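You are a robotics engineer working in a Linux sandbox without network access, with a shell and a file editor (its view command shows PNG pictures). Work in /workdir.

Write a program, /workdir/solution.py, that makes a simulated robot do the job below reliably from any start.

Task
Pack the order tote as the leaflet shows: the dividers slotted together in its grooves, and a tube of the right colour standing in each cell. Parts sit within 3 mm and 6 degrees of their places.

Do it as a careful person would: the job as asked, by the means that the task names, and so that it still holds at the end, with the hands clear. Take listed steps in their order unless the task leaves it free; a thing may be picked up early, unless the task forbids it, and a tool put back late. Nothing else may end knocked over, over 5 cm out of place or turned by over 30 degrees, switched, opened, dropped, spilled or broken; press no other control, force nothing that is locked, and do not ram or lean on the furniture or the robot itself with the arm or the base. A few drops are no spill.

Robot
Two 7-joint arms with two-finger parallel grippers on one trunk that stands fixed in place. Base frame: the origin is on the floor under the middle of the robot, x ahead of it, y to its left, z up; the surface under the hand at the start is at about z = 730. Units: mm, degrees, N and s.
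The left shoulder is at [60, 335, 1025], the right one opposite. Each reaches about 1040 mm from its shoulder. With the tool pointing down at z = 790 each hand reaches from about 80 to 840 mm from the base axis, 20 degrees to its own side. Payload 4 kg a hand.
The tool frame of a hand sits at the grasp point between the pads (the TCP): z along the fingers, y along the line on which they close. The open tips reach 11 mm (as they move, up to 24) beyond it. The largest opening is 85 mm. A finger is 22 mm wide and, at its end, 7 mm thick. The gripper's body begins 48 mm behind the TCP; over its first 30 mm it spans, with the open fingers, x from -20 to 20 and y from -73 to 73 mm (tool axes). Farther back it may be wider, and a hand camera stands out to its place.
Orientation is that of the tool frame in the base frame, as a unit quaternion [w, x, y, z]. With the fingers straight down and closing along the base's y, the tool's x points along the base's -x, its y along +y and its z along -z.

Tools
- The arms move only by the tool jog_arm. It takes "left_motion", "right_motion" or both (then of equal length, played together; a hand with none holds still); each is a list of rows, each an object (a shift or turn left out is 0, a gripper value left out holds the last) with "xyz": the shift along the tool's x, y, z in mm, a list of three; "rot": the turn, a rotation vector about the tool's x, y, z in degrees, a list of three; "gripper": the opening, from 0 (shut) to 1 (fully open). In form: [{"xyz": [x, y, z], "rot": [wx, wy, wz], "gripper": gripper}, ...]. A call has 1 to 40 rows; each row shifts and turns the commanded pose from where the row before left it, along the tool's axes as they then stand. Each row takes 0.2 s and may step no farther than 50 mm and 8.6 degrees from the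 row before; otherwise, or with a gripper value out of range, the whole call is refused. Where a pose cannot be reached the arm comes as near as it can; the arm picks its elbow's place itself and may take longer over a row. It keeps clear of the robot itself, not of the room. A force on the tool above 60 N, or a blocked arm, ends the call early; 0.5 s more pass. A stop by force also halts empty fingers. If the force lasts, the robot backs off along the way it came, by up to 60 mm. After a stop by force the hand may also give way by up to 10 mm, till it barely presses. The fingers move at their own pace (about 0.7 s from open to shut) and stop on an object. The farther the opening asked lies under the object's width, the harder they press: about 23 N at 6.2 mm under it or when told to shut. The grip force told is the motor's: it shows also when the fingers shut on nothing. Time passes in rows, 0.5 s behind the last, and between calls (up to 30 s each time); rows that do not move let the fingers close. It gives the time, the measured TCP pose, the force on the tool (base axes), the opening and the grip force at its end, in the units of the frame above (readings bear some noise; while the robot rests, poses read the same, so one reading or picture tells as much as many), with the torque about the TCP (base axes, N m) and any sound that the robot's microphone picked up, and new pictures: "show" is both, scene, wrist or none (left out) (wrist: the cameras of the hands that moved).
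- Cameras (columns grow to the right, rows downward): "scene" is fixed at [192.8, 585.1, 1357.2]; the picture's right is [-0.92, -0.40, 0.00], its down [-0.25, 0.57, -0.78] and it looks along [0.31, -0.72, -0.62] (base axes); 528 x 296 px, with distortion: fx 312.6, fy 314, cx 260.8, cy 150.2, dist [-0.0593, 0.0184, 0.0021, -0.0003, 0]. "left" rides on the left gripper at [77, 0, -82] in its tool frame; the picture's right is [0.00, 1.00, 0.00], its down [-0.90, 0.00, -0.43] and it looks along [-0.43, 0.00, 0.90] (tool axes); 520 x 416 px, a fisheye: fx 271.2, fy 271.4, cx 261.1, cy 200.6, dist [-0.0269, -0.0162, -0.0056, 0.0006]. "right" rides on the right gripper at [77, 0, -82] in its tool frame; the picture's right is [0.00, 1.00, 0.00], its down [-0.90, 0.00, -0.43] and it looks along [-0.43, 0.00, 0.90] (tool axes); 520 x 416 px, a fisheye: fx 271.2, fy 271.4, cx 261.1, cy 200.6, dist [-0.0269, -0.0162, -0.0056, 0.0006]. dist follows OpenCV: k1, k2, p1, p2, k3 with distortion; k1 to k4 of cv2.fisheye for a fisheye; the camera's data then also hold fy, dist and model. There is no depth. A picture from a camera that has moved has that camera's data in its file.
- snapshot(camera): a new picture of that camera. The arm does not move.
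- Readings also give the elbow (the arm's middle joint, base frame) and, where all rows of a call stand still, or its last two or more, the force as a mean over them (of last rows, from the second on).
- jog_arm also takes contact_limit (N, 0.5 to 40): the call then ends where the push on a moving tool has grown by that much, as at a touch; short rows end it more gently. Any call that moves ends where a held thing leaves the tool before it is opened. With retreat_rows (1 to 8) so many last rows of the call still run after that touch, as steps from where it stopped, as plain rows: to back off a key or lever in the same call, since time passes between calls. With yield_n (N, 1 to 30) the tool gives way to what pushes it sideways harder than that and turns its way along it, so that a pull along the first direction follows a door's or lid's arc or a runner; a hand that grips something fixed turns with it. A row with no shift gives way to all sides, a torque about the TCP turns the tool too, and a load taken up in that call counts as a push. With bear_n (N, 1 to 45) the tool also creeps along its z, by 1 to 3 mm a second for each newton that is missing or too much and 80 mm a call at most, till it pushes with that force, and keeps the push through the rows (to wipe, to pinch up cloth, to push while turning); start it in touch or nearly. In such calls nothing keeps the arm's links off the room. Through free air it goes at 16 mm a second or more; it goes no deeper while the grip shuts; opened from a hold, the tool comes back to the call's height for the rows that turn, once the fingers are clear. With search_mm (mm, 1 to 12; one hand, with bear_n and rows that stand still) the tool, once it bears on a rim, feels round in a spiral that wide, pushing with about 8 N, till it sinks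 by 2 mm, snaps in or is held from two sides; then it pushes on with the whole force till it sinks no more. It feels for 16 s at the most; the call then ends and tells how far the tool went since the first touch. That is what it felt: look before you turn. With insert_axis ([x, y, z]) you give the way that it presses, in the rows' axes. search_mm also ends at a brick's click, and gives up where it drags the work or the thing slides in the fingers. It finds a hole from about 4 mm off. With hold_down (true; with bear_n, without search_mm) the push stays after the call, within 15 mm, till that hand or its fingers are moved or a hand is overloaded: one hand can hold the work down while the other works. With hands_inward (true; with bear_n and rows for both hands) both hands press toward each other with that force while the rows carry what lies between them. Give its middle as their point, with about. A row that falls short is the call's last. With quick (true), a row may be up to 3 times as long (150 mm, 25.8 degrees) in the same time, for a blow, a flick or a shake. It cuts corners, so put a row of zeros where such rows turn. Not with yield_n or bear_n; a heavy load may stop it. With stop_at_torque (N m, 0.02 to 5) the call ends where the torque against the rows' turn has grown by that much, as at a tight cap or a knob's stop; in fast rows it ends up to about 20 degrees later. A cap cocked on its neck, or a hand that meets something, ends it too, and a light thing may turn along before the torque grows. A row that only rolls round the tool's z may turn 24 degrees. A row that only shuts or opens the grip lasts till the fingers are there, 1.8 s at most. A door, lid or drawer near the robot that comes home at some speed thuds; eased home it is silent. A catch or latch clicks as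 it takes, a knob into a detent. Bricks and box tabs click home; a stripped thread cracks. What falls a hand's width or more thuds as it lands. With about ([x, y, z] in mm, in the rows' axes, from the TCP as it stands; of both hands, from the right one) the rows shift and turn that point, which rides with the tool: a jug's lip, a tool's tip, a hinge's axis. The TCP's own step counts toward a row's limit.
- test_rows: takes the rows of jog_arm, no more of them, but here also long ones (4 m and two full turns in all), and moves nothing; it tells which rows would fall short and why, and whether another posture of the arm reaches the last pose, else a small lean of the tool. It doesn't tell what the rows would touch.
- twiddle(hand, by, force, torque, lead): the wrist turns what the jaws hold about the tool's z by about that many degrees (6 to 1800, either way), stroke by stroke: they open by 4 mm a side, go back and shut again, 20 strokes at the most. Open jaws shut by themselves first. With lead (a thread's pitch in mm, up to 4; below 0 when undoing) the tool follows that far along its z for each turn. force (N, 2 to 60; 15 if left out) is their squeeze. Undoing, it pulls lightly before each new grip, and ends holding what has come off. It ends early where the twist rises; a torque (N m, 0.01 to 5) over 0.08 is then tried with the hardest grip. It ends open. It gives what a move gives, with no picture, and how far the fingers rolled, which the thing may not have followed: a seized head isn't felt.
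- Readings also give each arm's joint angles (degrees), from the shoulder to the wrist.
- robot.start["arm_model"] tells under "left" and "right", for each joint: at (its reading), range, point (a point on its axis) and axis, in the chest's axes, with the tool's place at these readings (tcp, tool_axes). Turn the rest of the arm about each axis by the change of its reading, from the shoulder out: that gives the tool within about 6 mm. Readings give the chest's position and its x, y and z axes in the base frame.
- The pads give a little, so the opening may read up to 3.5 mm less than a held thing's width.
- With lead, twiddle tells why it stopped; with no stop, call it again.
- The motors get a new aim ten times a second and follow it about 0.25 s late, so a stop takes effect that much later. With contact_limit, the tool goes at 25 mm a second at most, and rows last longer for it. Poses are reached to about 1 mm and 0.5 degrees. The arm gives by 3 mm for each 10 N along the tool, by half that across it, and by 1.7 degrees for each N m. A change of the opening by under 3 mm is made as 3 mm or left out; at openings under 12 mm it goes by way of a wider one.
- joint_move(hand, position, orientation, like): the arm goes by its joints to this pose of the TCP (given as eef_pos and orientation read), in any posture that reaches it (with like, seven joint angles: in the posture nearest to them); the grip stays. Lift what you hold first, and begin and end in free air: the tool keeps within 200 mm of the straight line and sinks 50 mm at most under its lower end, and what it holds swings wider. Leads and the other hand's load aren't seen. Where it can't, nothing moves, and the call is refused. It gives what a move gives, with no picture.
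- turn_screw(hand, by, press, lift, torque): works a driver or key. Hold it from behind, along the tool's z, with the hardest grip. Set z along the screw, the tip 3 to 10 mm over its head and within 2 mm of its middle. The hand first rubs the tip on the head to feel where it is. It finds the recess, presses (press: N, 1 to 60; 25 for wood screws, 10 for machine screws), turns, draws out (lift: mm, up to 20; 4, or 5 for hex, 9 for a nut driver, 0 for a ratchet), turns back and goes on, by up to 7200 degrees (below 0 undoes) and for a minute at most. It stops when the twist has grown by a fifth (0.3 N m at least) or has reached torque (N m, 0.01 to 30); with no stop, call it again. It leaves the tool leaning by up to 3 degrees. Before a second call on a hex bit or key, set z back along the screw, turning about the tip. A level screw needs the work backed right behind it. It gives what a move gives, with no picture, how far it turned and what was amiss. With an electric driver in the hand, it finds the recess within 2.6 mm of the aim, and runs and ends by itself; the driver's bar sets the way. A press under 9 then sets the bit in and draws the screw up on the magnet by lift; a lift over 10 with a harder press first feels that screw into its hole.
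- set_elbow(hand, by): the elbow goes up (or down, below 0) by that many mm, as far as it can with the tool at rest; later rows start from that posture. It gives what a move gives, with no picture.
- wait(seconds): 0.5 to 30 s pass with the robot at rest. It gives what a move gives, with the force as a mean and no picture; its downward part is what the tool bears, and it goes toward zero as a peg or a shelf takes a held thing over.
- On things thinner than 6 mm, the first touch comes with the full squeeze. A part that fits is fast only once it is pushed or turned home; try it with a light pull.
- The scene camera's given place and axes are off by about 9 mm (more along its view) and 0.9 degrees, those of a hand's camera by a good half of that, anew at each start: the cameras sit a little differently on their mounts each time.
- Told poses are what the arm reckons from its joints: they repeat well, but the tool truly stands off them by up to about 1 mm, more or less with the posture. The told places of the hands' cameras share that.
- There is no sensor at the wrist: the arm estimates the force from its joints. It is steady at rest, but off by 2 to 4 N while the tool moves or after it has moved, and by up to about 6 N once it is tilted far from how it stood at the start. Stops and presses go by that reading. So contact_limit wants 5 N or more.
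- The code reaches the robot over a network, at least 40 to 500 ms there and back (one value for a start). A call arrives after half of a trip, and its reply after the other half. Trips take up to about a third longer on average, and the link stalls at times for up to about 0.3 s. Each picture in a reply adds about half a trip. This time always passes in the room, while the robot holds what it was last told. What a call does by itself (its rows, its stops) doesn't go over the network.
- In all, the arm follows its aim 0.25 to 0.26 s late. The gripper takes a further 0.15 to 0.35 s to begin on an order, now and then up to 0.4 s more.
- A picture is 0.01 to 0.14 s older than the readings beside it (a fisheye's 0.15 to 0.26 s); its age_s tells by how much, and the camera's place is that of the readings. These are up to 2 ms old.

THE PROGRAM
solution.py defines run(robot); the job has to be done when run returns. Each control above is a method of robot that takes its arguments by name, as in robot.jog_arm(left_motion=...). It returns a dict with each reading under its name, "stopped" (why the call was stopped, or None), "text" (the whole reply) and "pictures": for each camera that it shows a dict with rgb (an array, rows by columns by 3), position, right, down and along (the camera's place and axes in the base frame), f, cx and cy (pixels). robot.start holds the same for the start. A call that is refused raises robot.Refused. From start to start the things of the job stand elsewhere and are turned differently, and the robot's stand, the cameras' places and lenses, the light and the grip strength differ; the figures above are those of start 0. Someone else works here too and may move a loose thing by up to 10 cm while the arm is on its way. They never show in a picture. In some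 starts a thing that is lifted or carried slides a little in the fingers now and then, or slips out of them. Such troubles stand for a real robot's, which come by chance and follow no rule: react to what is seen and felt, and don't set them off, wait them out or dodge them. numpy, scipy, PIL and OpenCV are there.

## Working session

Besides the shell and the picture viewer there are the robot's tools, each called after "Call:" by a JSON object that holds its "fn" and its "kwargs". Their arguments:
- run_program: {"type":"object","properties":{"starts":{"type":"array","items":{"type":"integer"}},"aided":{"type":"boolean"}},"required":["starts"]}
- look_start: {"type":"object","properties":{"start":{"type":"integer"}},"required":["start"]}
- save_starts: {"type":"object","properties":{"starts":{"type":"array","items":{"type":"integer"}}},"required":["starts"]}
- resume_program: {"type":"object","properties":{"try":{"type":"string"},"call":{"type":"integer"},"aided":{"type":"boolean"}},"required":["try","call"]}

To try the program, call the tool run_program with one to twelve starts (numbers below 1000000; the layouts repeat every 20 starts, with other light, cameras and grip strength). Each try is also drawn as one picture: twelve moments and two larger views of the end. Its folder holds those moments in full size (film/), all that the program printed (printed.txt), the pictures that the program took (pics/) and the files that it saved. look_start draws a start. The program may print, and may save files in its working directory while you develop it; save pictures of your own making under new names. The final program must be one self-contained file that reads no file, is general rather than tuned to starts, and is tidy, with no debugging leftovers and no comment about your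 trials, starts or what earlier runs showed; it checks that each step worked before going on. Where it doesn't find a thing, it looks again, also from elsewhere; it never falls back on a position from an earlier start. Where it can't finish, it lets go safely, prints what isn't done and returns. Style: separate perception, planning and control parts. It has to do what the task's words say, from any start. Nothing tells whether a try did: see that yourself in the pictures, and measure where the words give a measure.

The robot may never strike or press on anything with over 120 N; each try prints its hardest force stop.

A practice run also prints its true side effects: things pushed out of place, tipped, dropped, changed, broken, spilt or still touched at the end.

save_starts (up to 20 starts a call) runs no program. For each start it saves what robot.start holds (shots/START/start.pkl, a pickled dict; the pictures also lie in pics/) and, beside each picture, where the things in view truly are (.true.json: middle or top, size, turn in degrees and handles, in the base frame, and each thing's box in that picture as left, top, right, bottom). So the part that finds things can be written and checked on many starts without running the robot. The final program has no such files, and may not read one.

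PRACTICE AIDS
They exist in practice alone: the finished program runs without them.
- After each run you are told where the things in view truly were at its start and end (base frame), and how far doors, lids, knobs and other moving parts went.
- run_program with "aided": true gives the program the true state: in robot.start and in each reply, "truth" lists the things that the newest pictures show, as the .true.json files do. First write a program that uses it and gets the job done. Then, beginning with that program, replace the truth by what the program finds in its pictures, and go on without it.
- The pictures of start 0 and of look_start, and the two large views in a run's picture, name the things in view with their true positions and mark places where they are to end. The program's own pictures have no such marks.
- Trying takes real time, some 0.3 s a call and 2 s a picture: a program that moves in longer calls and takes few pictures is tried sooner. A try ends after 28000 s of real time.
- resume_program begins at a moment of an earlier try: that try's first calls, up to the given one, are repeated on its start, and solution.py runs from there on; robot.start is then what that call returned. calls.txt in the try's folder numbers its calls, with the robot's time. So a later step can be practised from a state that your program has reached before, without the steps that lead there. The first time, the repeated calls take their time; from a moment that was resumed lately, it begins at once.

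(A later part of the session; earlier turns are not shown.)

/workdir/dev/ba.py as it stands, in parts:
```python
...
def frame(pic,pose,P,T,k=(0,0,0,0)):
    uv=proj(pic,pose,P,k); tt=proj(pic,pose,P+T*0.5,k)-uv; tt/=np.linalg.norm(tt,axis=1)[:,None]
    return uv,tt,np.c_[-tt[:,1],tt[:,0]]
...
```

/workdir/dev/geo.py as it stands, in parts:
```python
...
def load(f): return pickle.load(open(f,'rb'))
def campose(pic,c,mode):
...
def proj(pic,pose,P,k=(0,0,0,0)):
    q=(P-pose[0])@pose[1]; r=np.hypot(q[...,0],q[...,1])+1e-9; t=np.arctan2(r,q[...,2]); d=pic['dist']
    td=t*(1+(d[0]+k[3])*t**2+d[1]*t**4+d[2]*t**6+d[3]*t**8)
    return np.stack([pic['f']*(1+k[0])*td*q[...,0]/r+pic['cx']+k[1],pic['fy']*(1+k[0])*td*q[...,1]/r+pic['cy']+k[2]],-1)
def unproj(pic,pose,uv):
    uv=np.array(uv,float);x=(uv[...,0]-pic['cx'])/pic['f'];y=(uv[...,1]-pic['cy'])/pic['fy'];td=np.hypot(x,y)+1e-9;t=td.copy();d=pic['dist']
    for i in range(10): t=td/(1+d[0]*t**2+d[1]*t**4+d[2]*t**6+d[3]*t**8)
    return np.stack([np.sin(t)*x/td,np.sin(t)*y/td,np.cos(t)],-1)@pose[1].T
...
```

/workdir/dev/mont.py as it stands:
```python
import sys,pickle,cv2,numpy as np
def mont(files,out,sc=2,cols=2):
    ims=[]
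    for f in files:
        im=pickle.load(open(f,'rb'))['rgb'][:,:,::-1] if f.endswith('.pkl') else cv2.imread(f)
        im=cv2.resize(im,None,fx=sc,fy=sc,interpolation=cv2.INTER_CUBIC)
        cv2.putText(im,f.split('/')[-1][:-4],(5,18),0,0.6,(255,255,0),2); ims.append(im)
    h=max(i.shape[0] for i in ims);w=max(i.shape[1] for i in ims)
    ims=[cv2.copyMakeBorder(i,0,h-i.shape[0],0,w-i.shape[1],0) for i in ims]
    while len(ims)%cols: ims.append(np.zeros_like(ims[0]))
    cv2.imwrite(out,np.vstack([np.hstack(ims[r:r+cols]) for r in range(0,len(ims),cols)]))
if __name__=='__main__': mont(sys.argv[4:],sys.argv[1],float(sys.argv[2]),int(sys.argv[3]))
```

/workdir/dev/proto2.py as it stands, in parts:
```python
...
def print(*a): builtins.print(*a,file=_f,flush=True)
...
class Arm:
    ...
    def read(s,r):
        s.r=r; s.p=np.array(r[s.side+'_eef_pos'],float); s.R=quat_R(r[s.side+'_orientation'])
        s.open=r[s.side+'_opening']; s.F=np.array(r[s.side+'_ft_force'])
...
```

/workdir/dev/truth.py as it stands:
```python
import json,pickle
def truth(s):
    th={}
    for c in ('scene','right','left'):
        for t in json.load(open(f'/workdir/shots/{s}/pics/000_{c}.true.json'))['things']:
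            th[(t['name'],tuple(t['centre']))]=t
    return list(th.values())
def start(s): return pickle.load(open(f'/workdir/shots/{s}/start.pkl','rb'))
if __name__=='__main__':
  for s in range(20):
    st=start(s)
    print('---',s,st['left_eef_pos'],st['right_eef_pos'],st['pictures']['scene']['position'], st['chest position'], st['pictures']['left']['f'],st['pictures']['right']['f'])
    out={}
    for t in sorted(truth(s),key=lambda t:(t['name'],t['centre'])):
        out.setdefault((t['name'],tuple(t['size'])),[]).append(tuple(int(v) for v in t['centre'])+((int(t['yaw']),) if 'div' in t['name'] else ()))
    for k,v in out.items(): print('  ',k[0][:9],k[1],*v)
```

View /workdir/viz/a.png

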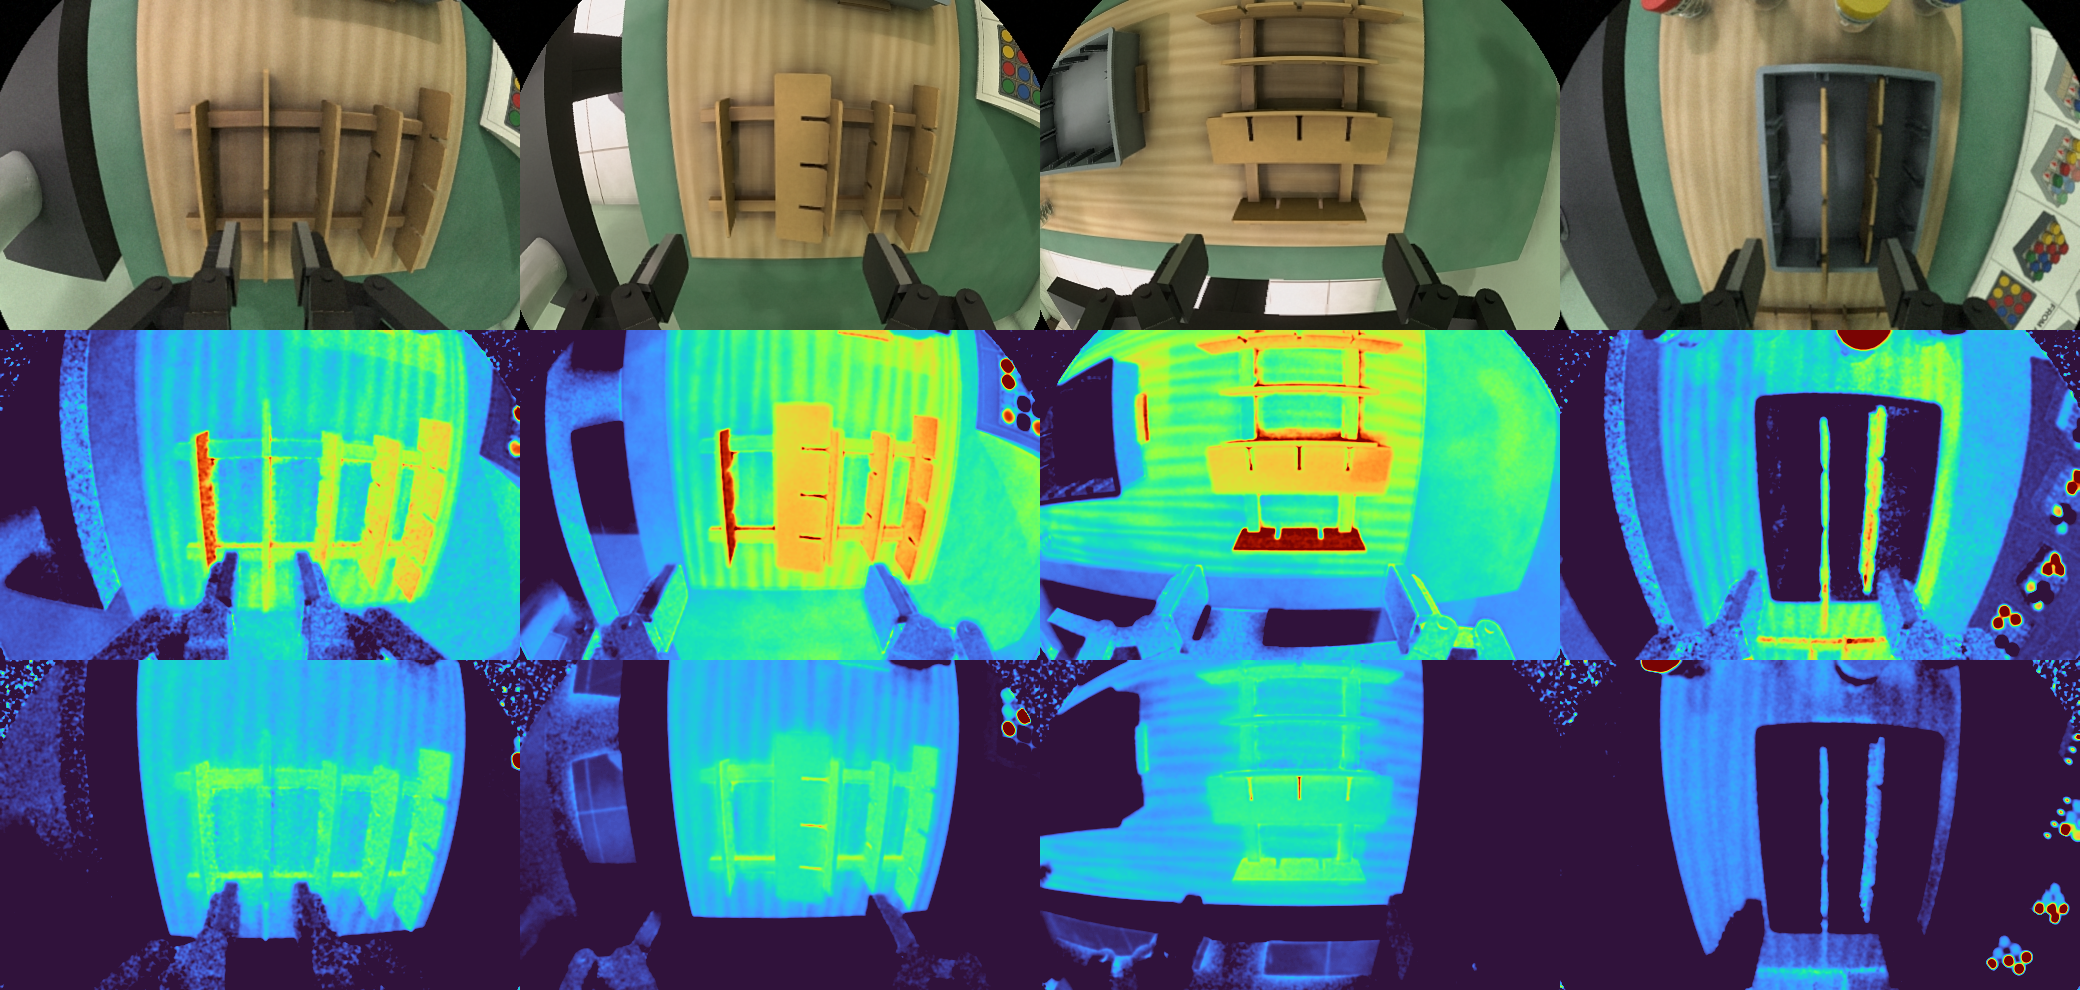

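```bash
cd /workdir && grep -v "tube" runs/008_start14/log.txt | sed -n 8,34p | cut -c1-170; python3 - <<'E'
import sys; sys.path.insert(0,'dev')
from truth import *
import numpy as np
np.set_printoptions(suppress=True,precision=2,linewidth=160)
st=start(0)
for side in ('left','right'):
    m=st['arm_model'][side]; print(side, type(m), m.keys() if isinstance(m,dict) else len(m))
print(st['arm_model']['left'])
E
python3 dev/mont.py viz/a.png 2 2 runs/003_start0/leaf{1,2}.pkl
```

```text
r grip 0.2 16.8 0.1 [-2.7  2.   2.7] [461.5  75.6 795. ]
r   [461.  75. 860.] err [0.5 0.7 0.8] [ 0.1 -0.1  0. ] F [-0.3  0.2  1.4] o 16.8 t 31.3
r   [ 495. -175.  860.] err [-0.3 -0.3  0.4] [ 0.   0.  -0.2] F [-1.1  0.8  1.5] o 26.0 t 33.3
r   [ 495. -175.  791.] err [-0.4 -0.4 -0.4] [-0.1  0.1 -0.2] F [-1.5 -0.6  1. ] o 26.0 t 34.5
r grip 0 2.8 17.6 [-0.8 -0.8  0.9] [ 494.8 -175.4  790.8]
r   [ 495. -175.  860.] err [-0.2 -0.1 -0.4] [-0.1  0.1 -0.2] F [-0.2  0.5  0.6] o 2.8 t 37.5
   EV move long divider [495.0, -174.0, 832.0] -> [422.  64. 793.] tilt 20 yaw -89.0 hand [419.5  75.1 849.5] t 40.4
   STOP stopped in row 10 (right hand): the held thing left the tool; the commanded pose is now the measured one
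r  d1d [419.  75. 850.] err [ 0.5  0.1 -0.5] [-0.1  0.1 -0.2] F [-1.1  0.6  0.6] o 0.0 t 40.4
r  d1x [419.5  75.1 900. ] err [ 0.1 -0.1 -0.5] [0. 0. 0.] F [-0.6  0.8  0.5] o 82.8 t 41.6
r  d1y [419.5  75.1 900. ] err [ 0.2  0.4 -0.5] [ 0.2  0.1 -0.2] F [-2.4 -0.1  1.3] o 85.2 t 44.9
r   [419.5  75.1 900. ] err [ 0.2 -0.1  0. ] [ 0.1 -0.2  0.2] F [-1.4  0.2  1.3] o 85.2 t 48.2
r   [ 315. -175.  860.] err [0.  0.  0.3] [0.  0.  0.2] F [-2.2  2.6  0.9] o 25.2 t 50.4
r   [ 315. -175.  791.] err [ 0.2 -0.2  0.2] [0.  0.  0.2] F [-0.5  0.1  2.2] o 25.2 t 51.6
r grip 0 2.8 17.1 [-0.5 -0.2  2.2] [ 315.2 -175.2  791.3]
r   [ 315. -175.  860.] err [ 0.9 -0.1 -0.4] [0.  0.  0.2] F [-2.1 -0.2 -0.4] o 2.8 t 54.5
   EV move long divider [422.0, 64.0, 793.0] -> [427.  67. 774.] tilt 81 yaw -73.0 hand [440.3 117.4 850. ] t 57.7
   EV slide short divider [0.5 0.2 4.4] tilt 0 yaw -180.0
r  d2d [440. 117. 850.] err [0.3 0.4 0. ] [-0.1 -0.2 -0. ] F [-2.1  0.4  0.4] o 2.8 t 57.7
   EV move long divider [427.0, 67.0, 774.0] -> [426.  68. 776.] tilt 96 yaw -73.0 hand [440.  117.8 813.6] t 60.3
   STOP stopped in row 10 (right hand): the force on the tool changed by as much as was asked; the commanded pose now lies on the row's line, as far along as the tool got
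r   [440. 117. 790.] err [ 0.   0.8 23.6] [-0.1 -0.1  0.1] F [-1.4 -0.2  2.5] o 2.8 t 60.3
   EV move long divider [426.0, 68.0, 776.0] -> [426.  68. 774.] tilt 90 yaw -73.0 hand [440.7 116.9 813.4] t 61.5
r grip 0.2 16.8 0.0 [-2.2  0.9  2.6] [440.7 116.9 813.4]
r   [440. 117. 860.] err [-0.1 -0.4 -0.3] [0. 0. 0.] F [-2.2  0.5  0.7] o 16.8 t 62.7
r   [ 405. -175.  860.] err [ 0.  -0.6 -0.6] [ 0.1  0.1 -0.1] F [-2.8  1.7 -0.4] o 26.0 t 65.9
r   [ 405. -175.  791.] err [-0.5  0.  -0.6] [-0.   0.2 -0.2] F [-0.9  1.3  1.6] o 26.0 t 67.1
left <class 'dict'> dict_keys(['at', 'range', 'point', 'axis', 'slides', 'tcp', 'tool_axes'])
right <class 'dict'> dict_keys(['at', 'range', 'point', 'axis', 'slides', 'tcp', 'tool_axes'])
{'at': [1.6, 22.29, -40.35, 80.81, 14.25, 81.99, 138.14], 'range': [[-175.0, 175.0], [-126.0, 126.0], [-175.0, 175.0], [2.0, 145.0], [-175.0, 175.0], [-117.0, 117.0], [-175.0, 175.0]], 'point': [[60.0, 330.0, -128.4], [60.2, 335.4, 0.0], [140.1, 339.5, 194.7], [215.9, 332.5, 390.9], [365.9, 190.2, 363.7], [444.0, 120.2, 349.2], [443.9, 119.6, 181.7]], 'axis': [[0.0, 0.0, -1.0], [0.028, 0.9996, 0.0], [0.3792, -0.0106, 0.9252], [0.6201, 0.7451, -0.2456], [0.7385, -0.6601, -0.1377], [0.6662, 0.7458, -0.0019], [0.0, -0.0025, -1.0]], 'slides': [False, False, False, False, False, False, False], 'tcp': [443.9, 119.2, 39.7], 'tool_axes': [[-1.0, -0.0015, 0.0], [-0.0015, 1.0, -0.0025], [0.0, -0.0025, -1.0]]}
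```

View /workdir/viz/a.png

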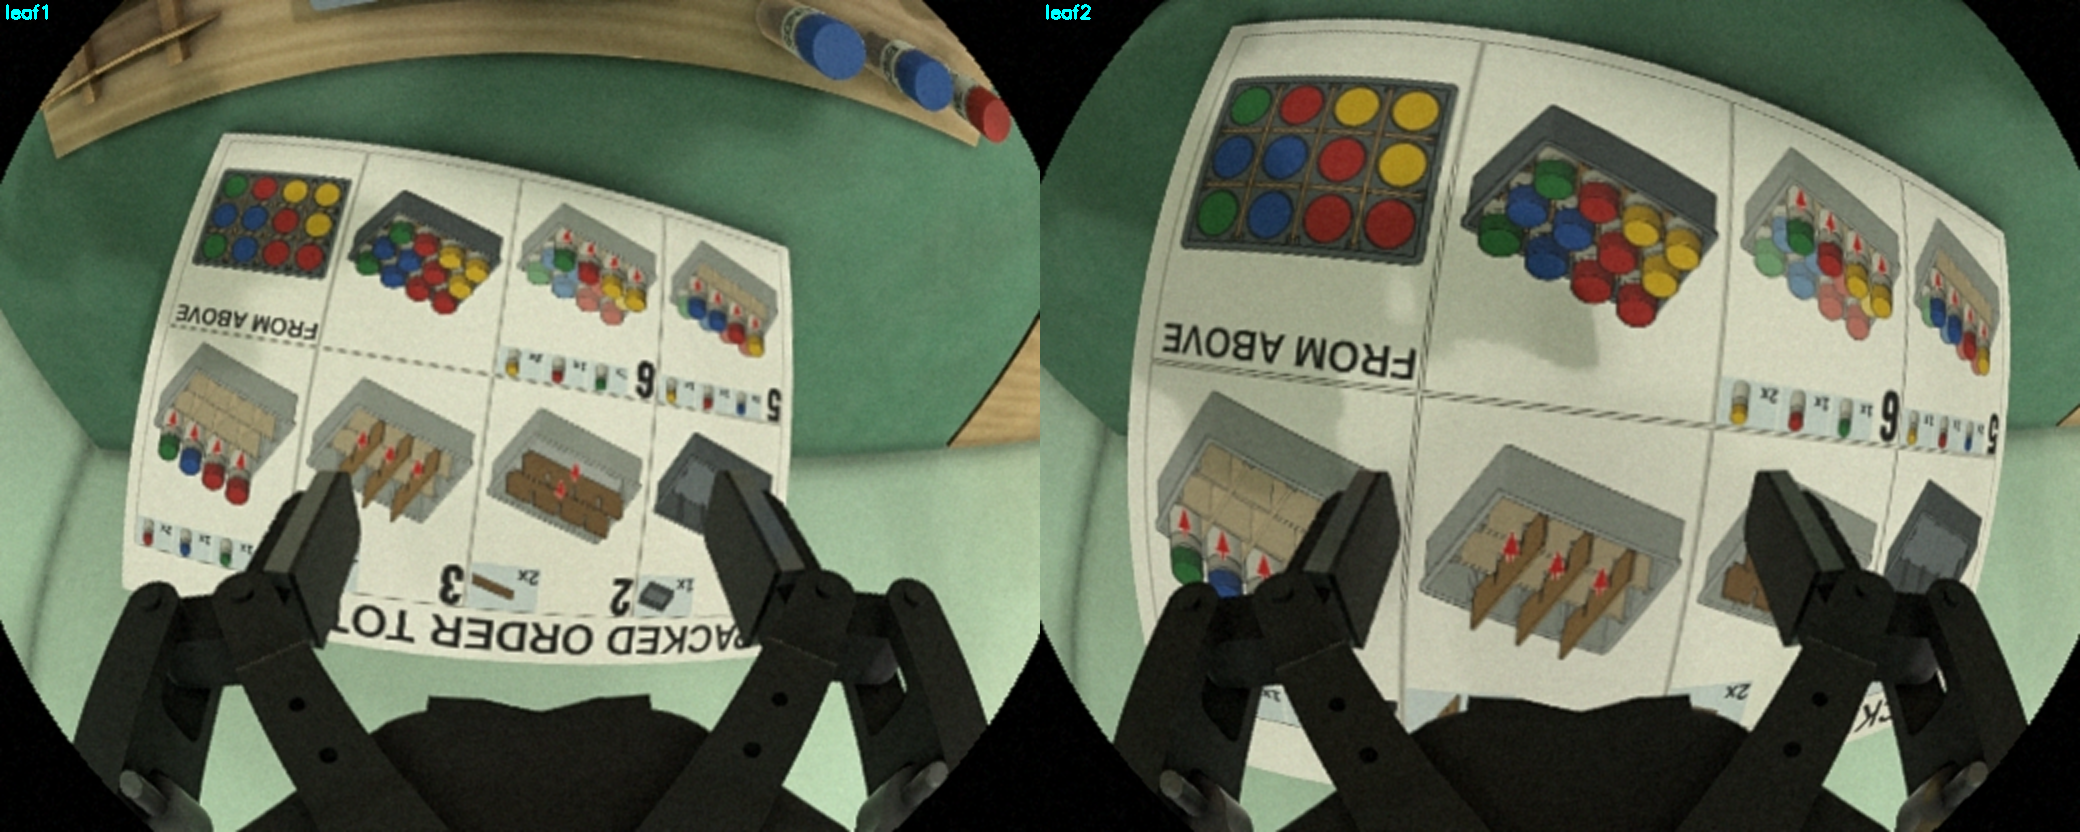

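```bash
cd /workdir && grep -v "tube" runs/008_start14/log.txt | sed -n 35,62p | cut -c1-150; grep -n "tube" runs/008_start14/log.txt | head -3 | cut -c1-170
```

```text
r grip 0 2.8 17.0 [-0.4  1.   1.6] [ 404.8 -175.   790.5]
r   [ 405. -175.  860.] err [ 0.7 -0.3 -0.3] [-0.   0.2 -0.2] F [-0.8  1.2 -0.7] o 2.8 t 70.0
   EV move long divider [462.0, 75.0, 767.0] -> [471. 133. 767.] tilt 0 yaw -89.0 hand [440.7  70.4 851.4] t 73.2
   EV move long divider [426.0, 68.0, 774.0] -> [438. 132. 773.] tilt 90 yaw -79.0 hand [440.7  70.4 851.4] t 73.2
   EV move short divider [406.0, -175.0, 832.0] -> [449. 175. 783.] tilt 3 yaw -179.0 hand [440.7  70.4 851.4] t 73.2
   EV slide short divider [-0.9  5.5 -0.2] tilt 27 yaw 179.0
   EV move short divider [450.0, -175.0, 763.0] -> [ 463. -119.  763.] tilt 0 yaw -89.0 hand [440.7  70.4 851.4] t 73.2
r  d3d [440.  75. 850.] err [ 0.7 -4.6  1.4] [-1.1  0.1 -0.2] F [-2.4 -8.7  5.5] o 11.2 t 73.2
   EV move short divider [440.0, 64.0, 824.0] -> [449. 175. 785.] tilt 2 yaw -179.0 hand [441.3  66.8 847.6] t 74.6
   EV slide short divider [ 0.5 -0.1  1.3] tilt 25 yaw 179.0
   STOP stopped in row 4 (right hand): the force on the tool changed by as much as was asked; the commanded pose now lies on the row's line, as far al
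r   [440.  75. 790.] err [ 1.3 -8.2 57.6] [-2.1  0.2 -0.5] F [-4.2 -5.   5.4] o 9.2 t 74.6
   EV move short divider [441.0, 60.0, 819.0] -> [450. 174. 786.] tilt 3 yaw -179.0 hand [441.   66.9 847.2] t 76.3
   EV move short divider [441.0, 117.0, 782.0] -> [444.   2. 740.] tilt 90 yaw -178.0 hand [441.   66.9 847.2] t 76.3
r grip 0.2 17.2 0.2 [-0.4  1.4 -0.1] [441.   66.9 847.2]
r   [440.  75. 860.] err [ 0.   2.8 -1.7] [0.8 0.1 0.1] F [-1.  -1.2  0.8] o 17.2 t 77.3
r   [ 463. -119.  860.] err [ 0.3  3.  -4.7] [0.6 0.1 0.2] F [-1.1  1.9  0.5] o 25.2 t 80.5
r   [ 463. -119.  791.] err [ 0.2  3.6 -4.5] [0.6 0.1 0.2] F [-0.1  1.2  1.5] o 25.2 t 81.8
   EV move short divider [450.0, 174.0, 786.0] -> [449. 174. 783.] tilt 0 yaw -179.0 hand [ 463.8 -115.4  786.6] t 83.2
r grip 0 3.2 16.9 [0.2 1.3 0.6] [ 463.8 -115.4  786.6]
r   [ 463. -119.  860.] err [ 0.7  2.4 -4.2] [0.6 0.1 0.1] F [-1.8  2.3  0.4] o 2.8 t 84.8
   EV slide short divider [-0.1  0.9  0.1] tilt 1 yaw -180.0
r  d4d [440.  33. 850.] err [ 0.6  3.  -2.1] [ 0.7 -0.2  0.2] F [-1.   0.3  0.5] o 2.8 t 88.0
   EV slide short divider [ 0.7  0.2 -0.5] tilt 1 yaw -180.0
   STOP stopped in row 9 (right hand): the force on the tool changed by as much as was asked; the commanded pose now lies on the row's line, as far al
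r   [440.  33. 790.] err [ 0.9  2.2 21.4] [ 0.7 -0.1  0.2] F [-1.  -0.2  2.8] o 2.8 t 90.5
   EV slide short divider [-0.8  2.9 14.8] tilt 8 yaw -179.0
r grip 0.2 17.6 0.0 [-2.3 -2.1  1. ] [440.7  34.1 811.2]
42:   EV move red capped tube [510.0, 375.0, 777.0] -> [514. 431. 777.] tilt 0 yaw -41.0 hand [440.7  70.4 851.4] t 73.2
43:   EV move red capped tube [370.0, 376.0, 777.0] -> [374. 430. 777.] tilt 0 yaw -54.0 hand [440.7  70.4 851.4] t 73.2
44:   EV move blue capped tube [369.0, 238.0, 777.0] -> [376. 292. 777.] tilt 0 yaw -33.0 hand [440.7  70.4 851.4] t 73.2
```

```bash
cd /workdir; for s in 008_start{7,8,10,11,12,13,16,17,19}; do grep -h "EV move" runs/$s/log.txt | sed "s/^ *EV move/$s/" | cut -c10-150; done; for s in 007_start{1..6}; do grep -h "EV move" runs/$s/printed.txt | sed "s/^ *EV move/$s/" | cut -c10-150; done
```

```text
7 long divider [460.0, -76.0, 767.0] -> [460. -74. 767.] tilt 0 yaw -90.0 hand [439.9 -32.7 795.6] t 57.1
7 long divider [419.0, -75.0, 767.0] -> [417. -74. 767.] tilt 0 yaw -90.0 hand [ 440.  -117.1  795.9] t 95.5
8 green capped tube [469.0, 206.0, 777.0] -> [461. 189. 781.] tilt 20 yaw -76.0 hand [468.6 204.9 911. ] t 148.1
8 green capped tube [461.0, 189.0, 781.0] -> [443. 155. 756.] tilt 90 yaw -25.0 hand [469.6 202.8 911.4] t 148.6
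8 red capped tube [470.0, 276.0, 777.0] -> [467. 274. 777.] tilt 0 yaw -54.0 hand [470.  276.5 909.1] t 260.2
10 long divider [471.0, -74.0, 767.0] -> [469. -74. 767.] tilt 0 yaw -90.0 hand [489.2 -32.8 795. ] t 47.8
11 long divider [460.0, -175.0, 763.0] -> [ 481. -175.  758.] tilt 75 yaw -90.0 hand [ 459.7 -174.2  860.2] t 22.6
11 long divider [481.0, -175.0, 758.0] -> [ 482. -175.  752.] tilt 90 yaw -90.0 hand [ 504.5 -175.   859.4] t 70.4
11 red capped tube [540.0, 309.0, 777.0] -> [546. 315. 777.] tilt 0 yaw -94.0 hand [539.5 308.8 910.2] t 127.1
11 yellow capped tube [540.0, 374.0, 869.0] -> [489. 250. 756.] tilt 90 yaw -162.0 hand [500.6 118.7 904.7] t 282.4
12 green capped tube [369.0, 206.0, 777.0] -> [367. 204. 777.] tilt 0 yaw -79.0 hand [368.3 206.  905.7] t 160.3
13 long divider [460.0, 25.0, 767.0] -> [462.  25. 767.] tilt 0 yaw -90.0 hand [419.2  25.3 860.4] t 36.8
16 long divider [462.0, -125.0, 767.0] -> [ 460. -125.  767.] tilt 0 yaw -90.0 hand [ 439.4 -167.1  794.8] t 88.0
17 long divider [470.0, -23.0, 767.0] -> [470. -25. 767.] tilt 0 yaw -90.0 hand [490.   17.4 794.9] t 49.3
19 long divider [459.0, -24.0, 767.0] -> [461. -25. 767.] tilt 0 yaw -90.0 hand [440.2  17.3 794.8] t 50.4
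2 long divider [510.0, 26.0, 767.0] -> [512.  26. 767.] tilt 0 yaw -90.0 hand [490.5  68.1 802. ] t 51.7
2 long divider [512.0, 26.0, 767.0] -> [511.  24. 767.] tilt 0 yaw -90.0 hand [489.6  24.5 794.8] t 67.8
2 green capped tube [419.0, 256.0, 777.0] -> [384. 221. 757.] tilt 89 yaw -45.0 hand [418.6 255.9 910.4] t 146.7
```

```bash
cd /workdir && python3 - <<'E'
import sys; sys.path.insert(0,'dev')
from geo import *
from truth import *
np.set_printoptions(suppress=True,precision=1,linewidth=160)
a=load('runs/003_start0/leaf1.pkl'); b=load('runs/003_start0/leaf2.pkl')
def tri(obs):
    A=np.zeros((3,3));B=np.zeros(3)
    for p,uv in obs:
        pose=campose(p,np.zeros(6),'told'); d=unproj(p,pose,np.array(uv)/2-.25); M=np.eye(3)-np.outer(d,d); A+=M;B+=M@pose[0]
    return np.linalg.solve(A,B)
for n,u,v in (('BR',(223,133),(1231-1040,23)),('BL',(789,248),(2004-1040,233)),('G near',(236,186),(1251-1040,106)),('Y near',(328,195),(1415-1040,110)),('G far',(214,245),(1217-1040,213)),('6',(645,380),(1889-1040,416))):
    print(n,tri([(a,u),(b,v)]))
ims=[]
for s in range(20):
    im=start(s)['pictures']['scene']['rgb'][:,:,::-1].copy(); cv2.putText(im,str(s),(5,20),0,.7,(0,0,255),2); ims.append(im[:,40:440])
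cv2.imwrite('viz/a.png',np.vstack([np.hstack(ims[i:i+5]) for i in range(0,20,5)]))
E
```

```text
BR [ 586.8 -263.9  727.5]
BL [690.3 144.6 726.1]
G near [ 617.5 -246.1  758.7]
Y near [ 633.5 -182.3  758.4]
G far [ 626.9 -237.8  813.7]
6 [722.7  13.5 835. ]
```

View /workdir/viz/a.png

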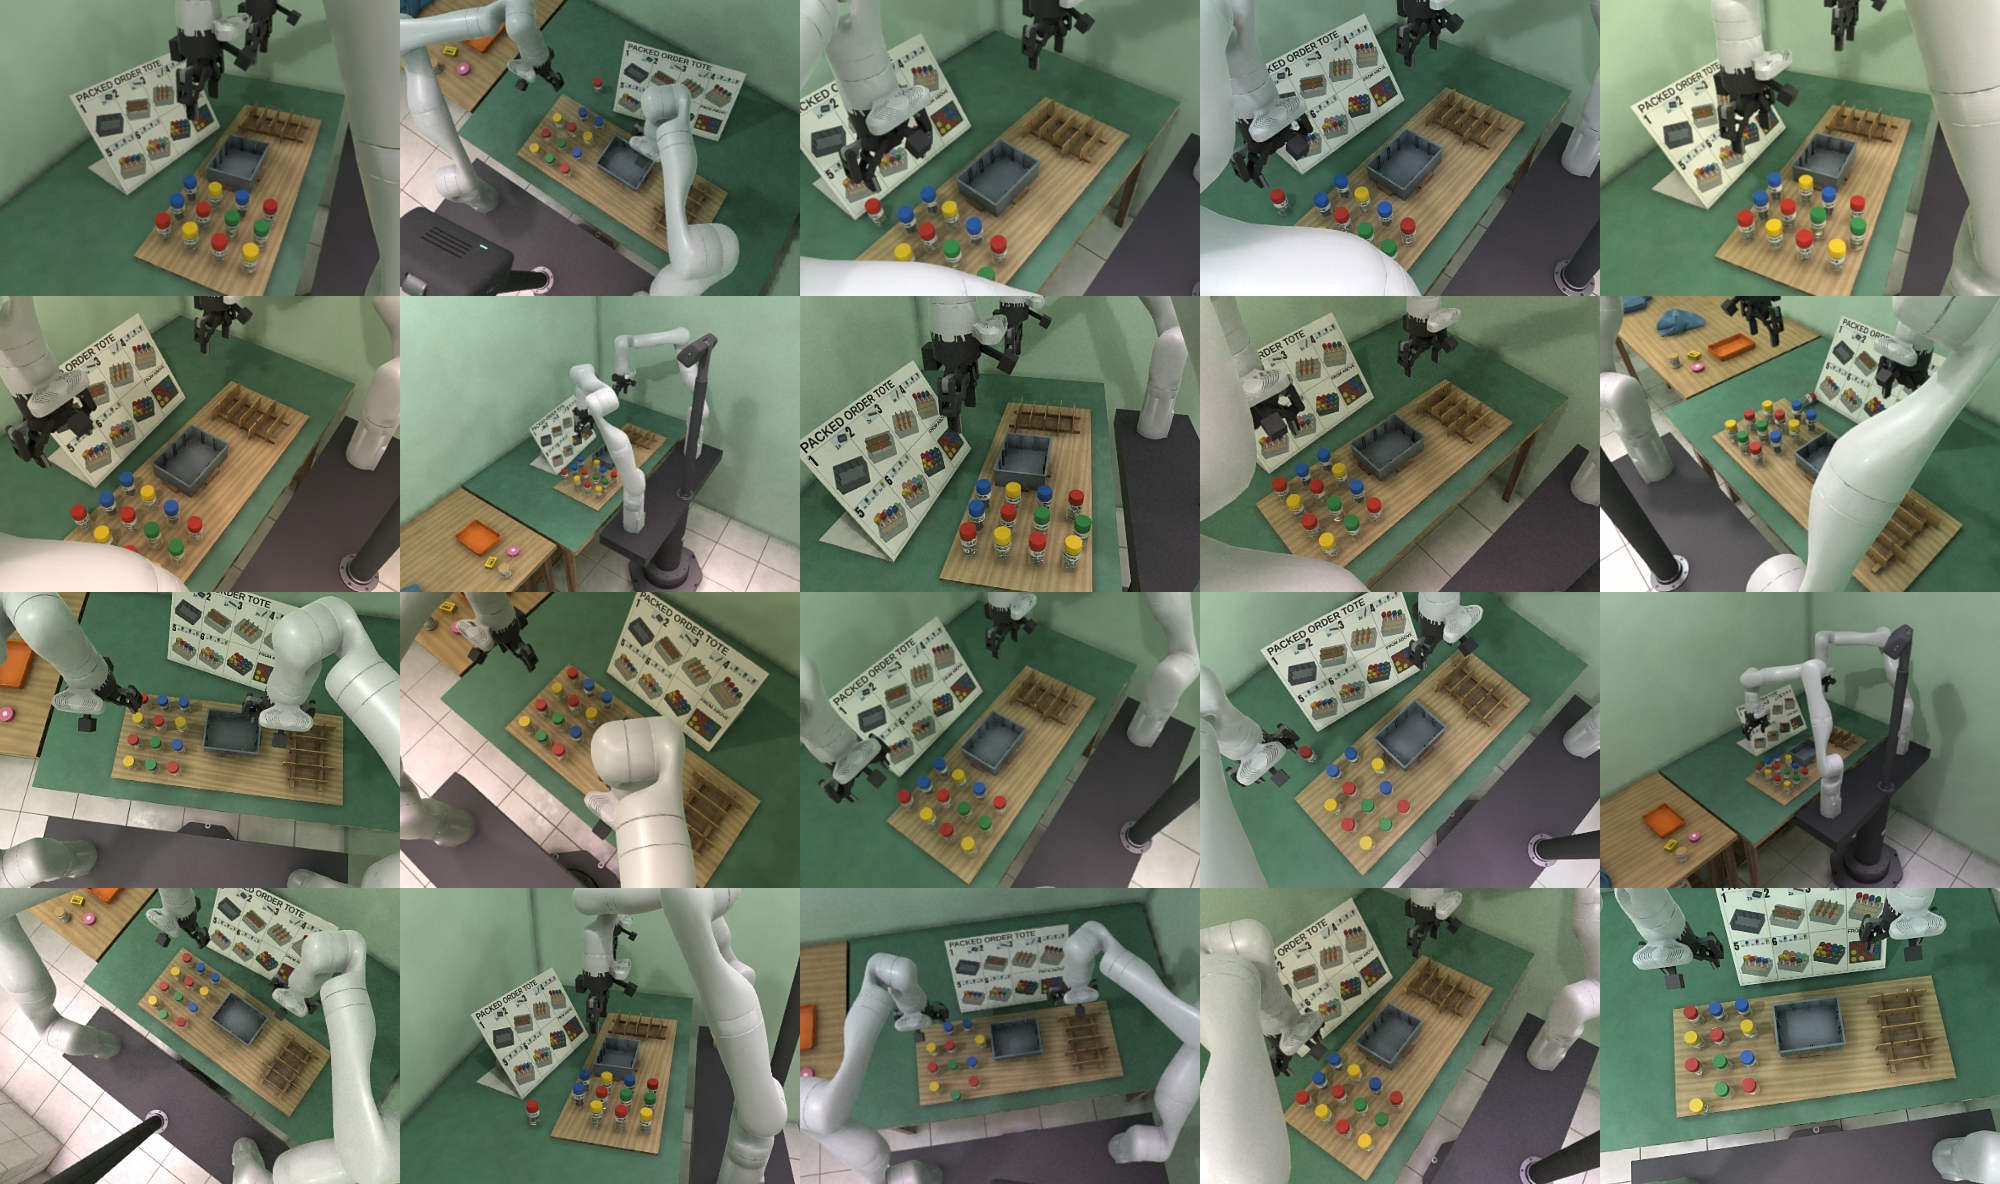

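```bash
cd /workdir && df -h . | tail -1; du -sh runs; ls runs/008_start11/pics | head -6; cat runs/008_start11/pics/$(ls runs/008_start11/pics | grep json | head -1); echo; head -8 runs/008_start11/calls.txt | cut -c1-200; python3 - <<'E'
import pickle,cv2,glob,numpy as np
p=pickle.load(open('runs/008_start11/d0x.pkl','rb'))
print({k:(v if k not in('rgb','truth') else '') for k,v in p.items()})
for f in sorted(glob.glob('runs/008_start11/pics/*.png'))[:5]:
    im=cv2.imread(f)[:,:,::-1]
    if im.shape==p['rgb'].shape: print(f,np.abs(im.astype(int)-p['rgb']).max())
print(p['truth'][:2] if isinstance(p['truth'],list) else p['truth'].keys())
E
```

```text
/dev/vda        252G  2.2G   79G   3% /
732M	runs
000_left.json
000_left.png
000_right.json
000_right.png
000_scene.json
000_scene.png
{"position": [403.6, 402.4, 1095.7], "right": [0.0002, 1.0, -0.0013], "down": [0.9016, 0.0005, 0.4325], "along": [0.4325, -0.0012, -0.9016], "f": 271.2, "cx": 261.1, "cy": 200.6, "fy": 271.4, "dist": [-0.0269, -0.0162, -0.0056, 0.0006], "model": "fisheye", "age_s": 0.173}
1 12.9 s joint_move
2 16.4 s joint_move
3 18.2 s jog_arm
4 19.5 s jog_arm
5 20.8 s jog_arm
6 22.6 s jog_arm
7 24.2 s jog_arm
8 27.6 s jog_arm
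{'position': array([459.9, -97.1, 982.2]), 'right': array([ 1.    , -0.0011,  0.0059]), 'down': array([-0.0036, -0.9028,  0.4301]), 'along': array([ 0.0048, -0.4302, -0.9028]), 'f': 271.2, 'cx': 261.1, 'cy': 200.6, 'fy': 271.4, 'dist': array([-0.0269, -0.0162, -0.0056,  0.0006]), 'model': 'fisheye', 'age_s': 0.198, 'rgb': '', 'tcp': array([ 459.6, -174.4,  900.4]), 'R': array([[ 0.00282583,  0.999987  ,  0.00424525],
       [ 0.999995  , -0.00283184,  0.00140842],
       [ 0.00142042,  0.00424125, -0.99999   ]]), 'open': 85.2, 'truth': ''}
runs/008_start11/pics/000_left.png 220
runs/008_start11/pics/000_right.png 224
runs/008_start11/pics/009_right.png 0
runs/008_start11/pics/011_right.png 235
[{'name': 'long divider', 'centre': [481.0, -175.0, 758.0], 'size': [162.0, 3.0, 48.0], 'yaw': -90.0, 'tilt': 75, 'foot_top_z': [750.0, 765.0]}, {'name': 'long divider', 'centre': [595.0, -175.0, 763.0], 'size': [162.0, 3.0, 48.0], 'yaw': -90.0, 'tilt': 0, 'foot_top_z': [739.0, 787.0]}]
```

```bash
mkdir -p /workdir/src && cd /workdir && cat > src/00_head.py <<'E'
"""Packs the order tote: dividers into its grooves, then a tube into each cell as the leaflet shows.

Units are mm and degrees, in the robot's base frame unless a name says otherwise.
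"""
import itertools
from dataclasses import dataclass, field

import cv2
import numpy as np
from scipy import ndimage
from scipy.optimize import least_squares
from scipy.spatial import cKDTree
from scipy.spatial.transform import Rotation

E
cat > src/10_geometry.py <<'E'
# ----------------------------------------------------------------------------------------------
# Geometry
# ----------------------------------------------------------------------------------------------

UP = np.array([0.0, 0.0, 1.0])
DOWN = np.diag([-1.0, 1.0, -1.0])


def unit(v):
    v = np.asarray(v, float)
    return v / (np.linalg.norm(v, axis=-1, keepdims=True) + 1e-12)


def turn(vector):
    """Rotation matrix of a rotation vector in degrees."""
    return Rotation.from_rotvec(vector, degrees=True).as_matrix()


def turn_vector(matrix):
    return Rotation.from_matrix(matrix).as_rotvec(degrees=True)


def wrap(angle, period=360.0):
    return (angle + period / 2) % period - period / 2


def heading(v):
    return np.degrees(np.arctan2(v[1], v[0]))


def angle_between(a, b):
    return np.degrees(np.arctan2(np.linalg.norm(np.cross(a, b)), np.dot(a, b)))


def level(angle):
    """The level unit vector with this heading."""
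    return np.array([np.cos(np.radians(angle)), np.sin(np.radians(angle)), 0.0])


class Pose:
    """A rigid frame: its origin p, and its axes as the columns of R."""

    def __init__(self, p, R=None):
        self.p = np.array(p, float)
        self.R = np.eye(3) if R is None else np.array(R, float)

    def __matmul__(self, other):
        return Pose(self.to_world(other.p), self.R @ other.R)

    def inverse(self):
        return Pose(-self.p @ self.R, self.R.T)

    def to_world(self, points):
        return np.asarray(points) @ self.R.T + self.p

    def to_local(self, points):
        return (np.asarray(points) - self.p) @ self.R

    def moved(self, shift):
        return Pose(self.p + shift, self.R)

    def at_height(self, z):
        return Pose([self.p[0], self.p[1], z], self.R)

    def gap_to(self, other):
        """Distance and angle to another frame."""
        return np.linalg.norm(self.p - other.p), np.linalg.norm(turn_vector(self.R.T @ other.R))


def tool_pose(point, yaw, lean=(0.0, 0.0, 0.0)):
    """A tool that points down, turned by yaw and then leant by a level rotation vector."""
    return Pose(point, turn(lean) @ turn(yaw * UP) @ DOWN)


def yaw_and_lean(R):
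    lean = unit(np.cross(-UP, R[:, 2])) * angle_between(-UP, R[:, 2])
    return heading((turn(lean).T @ R @ DOWN)[:, 0]), lean


# The hand, in its tool frame.

CAMERA = Pose([77.0, 0.0, -82.0], np.column_stack(
    [[0.0, 1.0, 0.0], unit([-0.9025, 0.0, -0.4307]), unit([-0.4307, 0.0, 0.9025])]))
FULL_OPENING = 85.0


def finger_reach(opening):
    """How far the tips stand beyond the TCP: they advance on an arc as they shut."""
    return np.sqrt(57.5 ** 2 - (opening / 2 - 5.7) ** 2) - 33.0


def hand_prisms(opening):
    """The hand as convex prisms: (half width along x, outline in y and z)."""
    h, tip = opening / 2, finger_reach(opening)
    elbow = (55.0 + 7.0 * h / 42.5, tip - 88.0 - 10.0 * h / 42.5)
    finger = [
        (11.0, [(h, tip), (h + 7, tip), (h + 9, tip - 38), (h, tip - 38)]),
        (14.0, [(h, tip - 36), (h + 8, tip - 18), (h + 31, tip - 46), (h + 31, tip - 57), (h, tip - 50)]),
        (20.0, [(h + 1, tip - 40), (h + 12, tip - 38), (22.0, -80.0), (6.0, -78.0)]),
        (19.0, [(h + 20, tip - 47), (h + 31, tip - 48), (elbow[0] + 6, elbow[1]), (28.0, -88.0)])]
    mirrored = [(x, [(-y, z) for y, z in outline]) for x, outline in finger]
    return finger + mirrored + [(32.0, [(-40.0, -66.0), (40.0, -66.0), (42.0, -95.0), (-42.0, -95.0)])]


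def prism_corners(half_width, outline):
    return np.array([(x, y, z) for x in (-half_width, half_width) for y, z in outline])


E
cat > /tmp/t.py <<'E'
import sys; sys.path.insert(0,'dev')
exec(open('src/00_head.py').read()+open('src/10_geometry.py').read())
from geo import load,proj
ims=[]
for f in ['006_start0/T0','006_start0/d0a','006_start0/d0d','006_start0/t00a','006_start0/t00d','008_start11/t01a']:
    p=load(f'runs/{f}.pkl'); im=np.clip(p['rgb'][:,:,::-1]*1.8,0,255).astype(np.uint8); im=cv2.resize(im,None,fx=1.5,fy=1.5)
    for x,o in hand_prisms(p['open']):
        uv=proj(p,(CAMERA.p,CAMERA.R),prism_corners(x,o))
        cv2.polylines(im,[cv2.convexHull((uv*1.5).astype(np.int32))],True,(0,0,255),1)
    ims.append(im)
cv2.imwrite('viz/a.png',np.vstack([np.hstack(ims[:3]),np.hstack(ims[3:])]))
E
python3 /tmp/t.py
```

```text
(no output)
```

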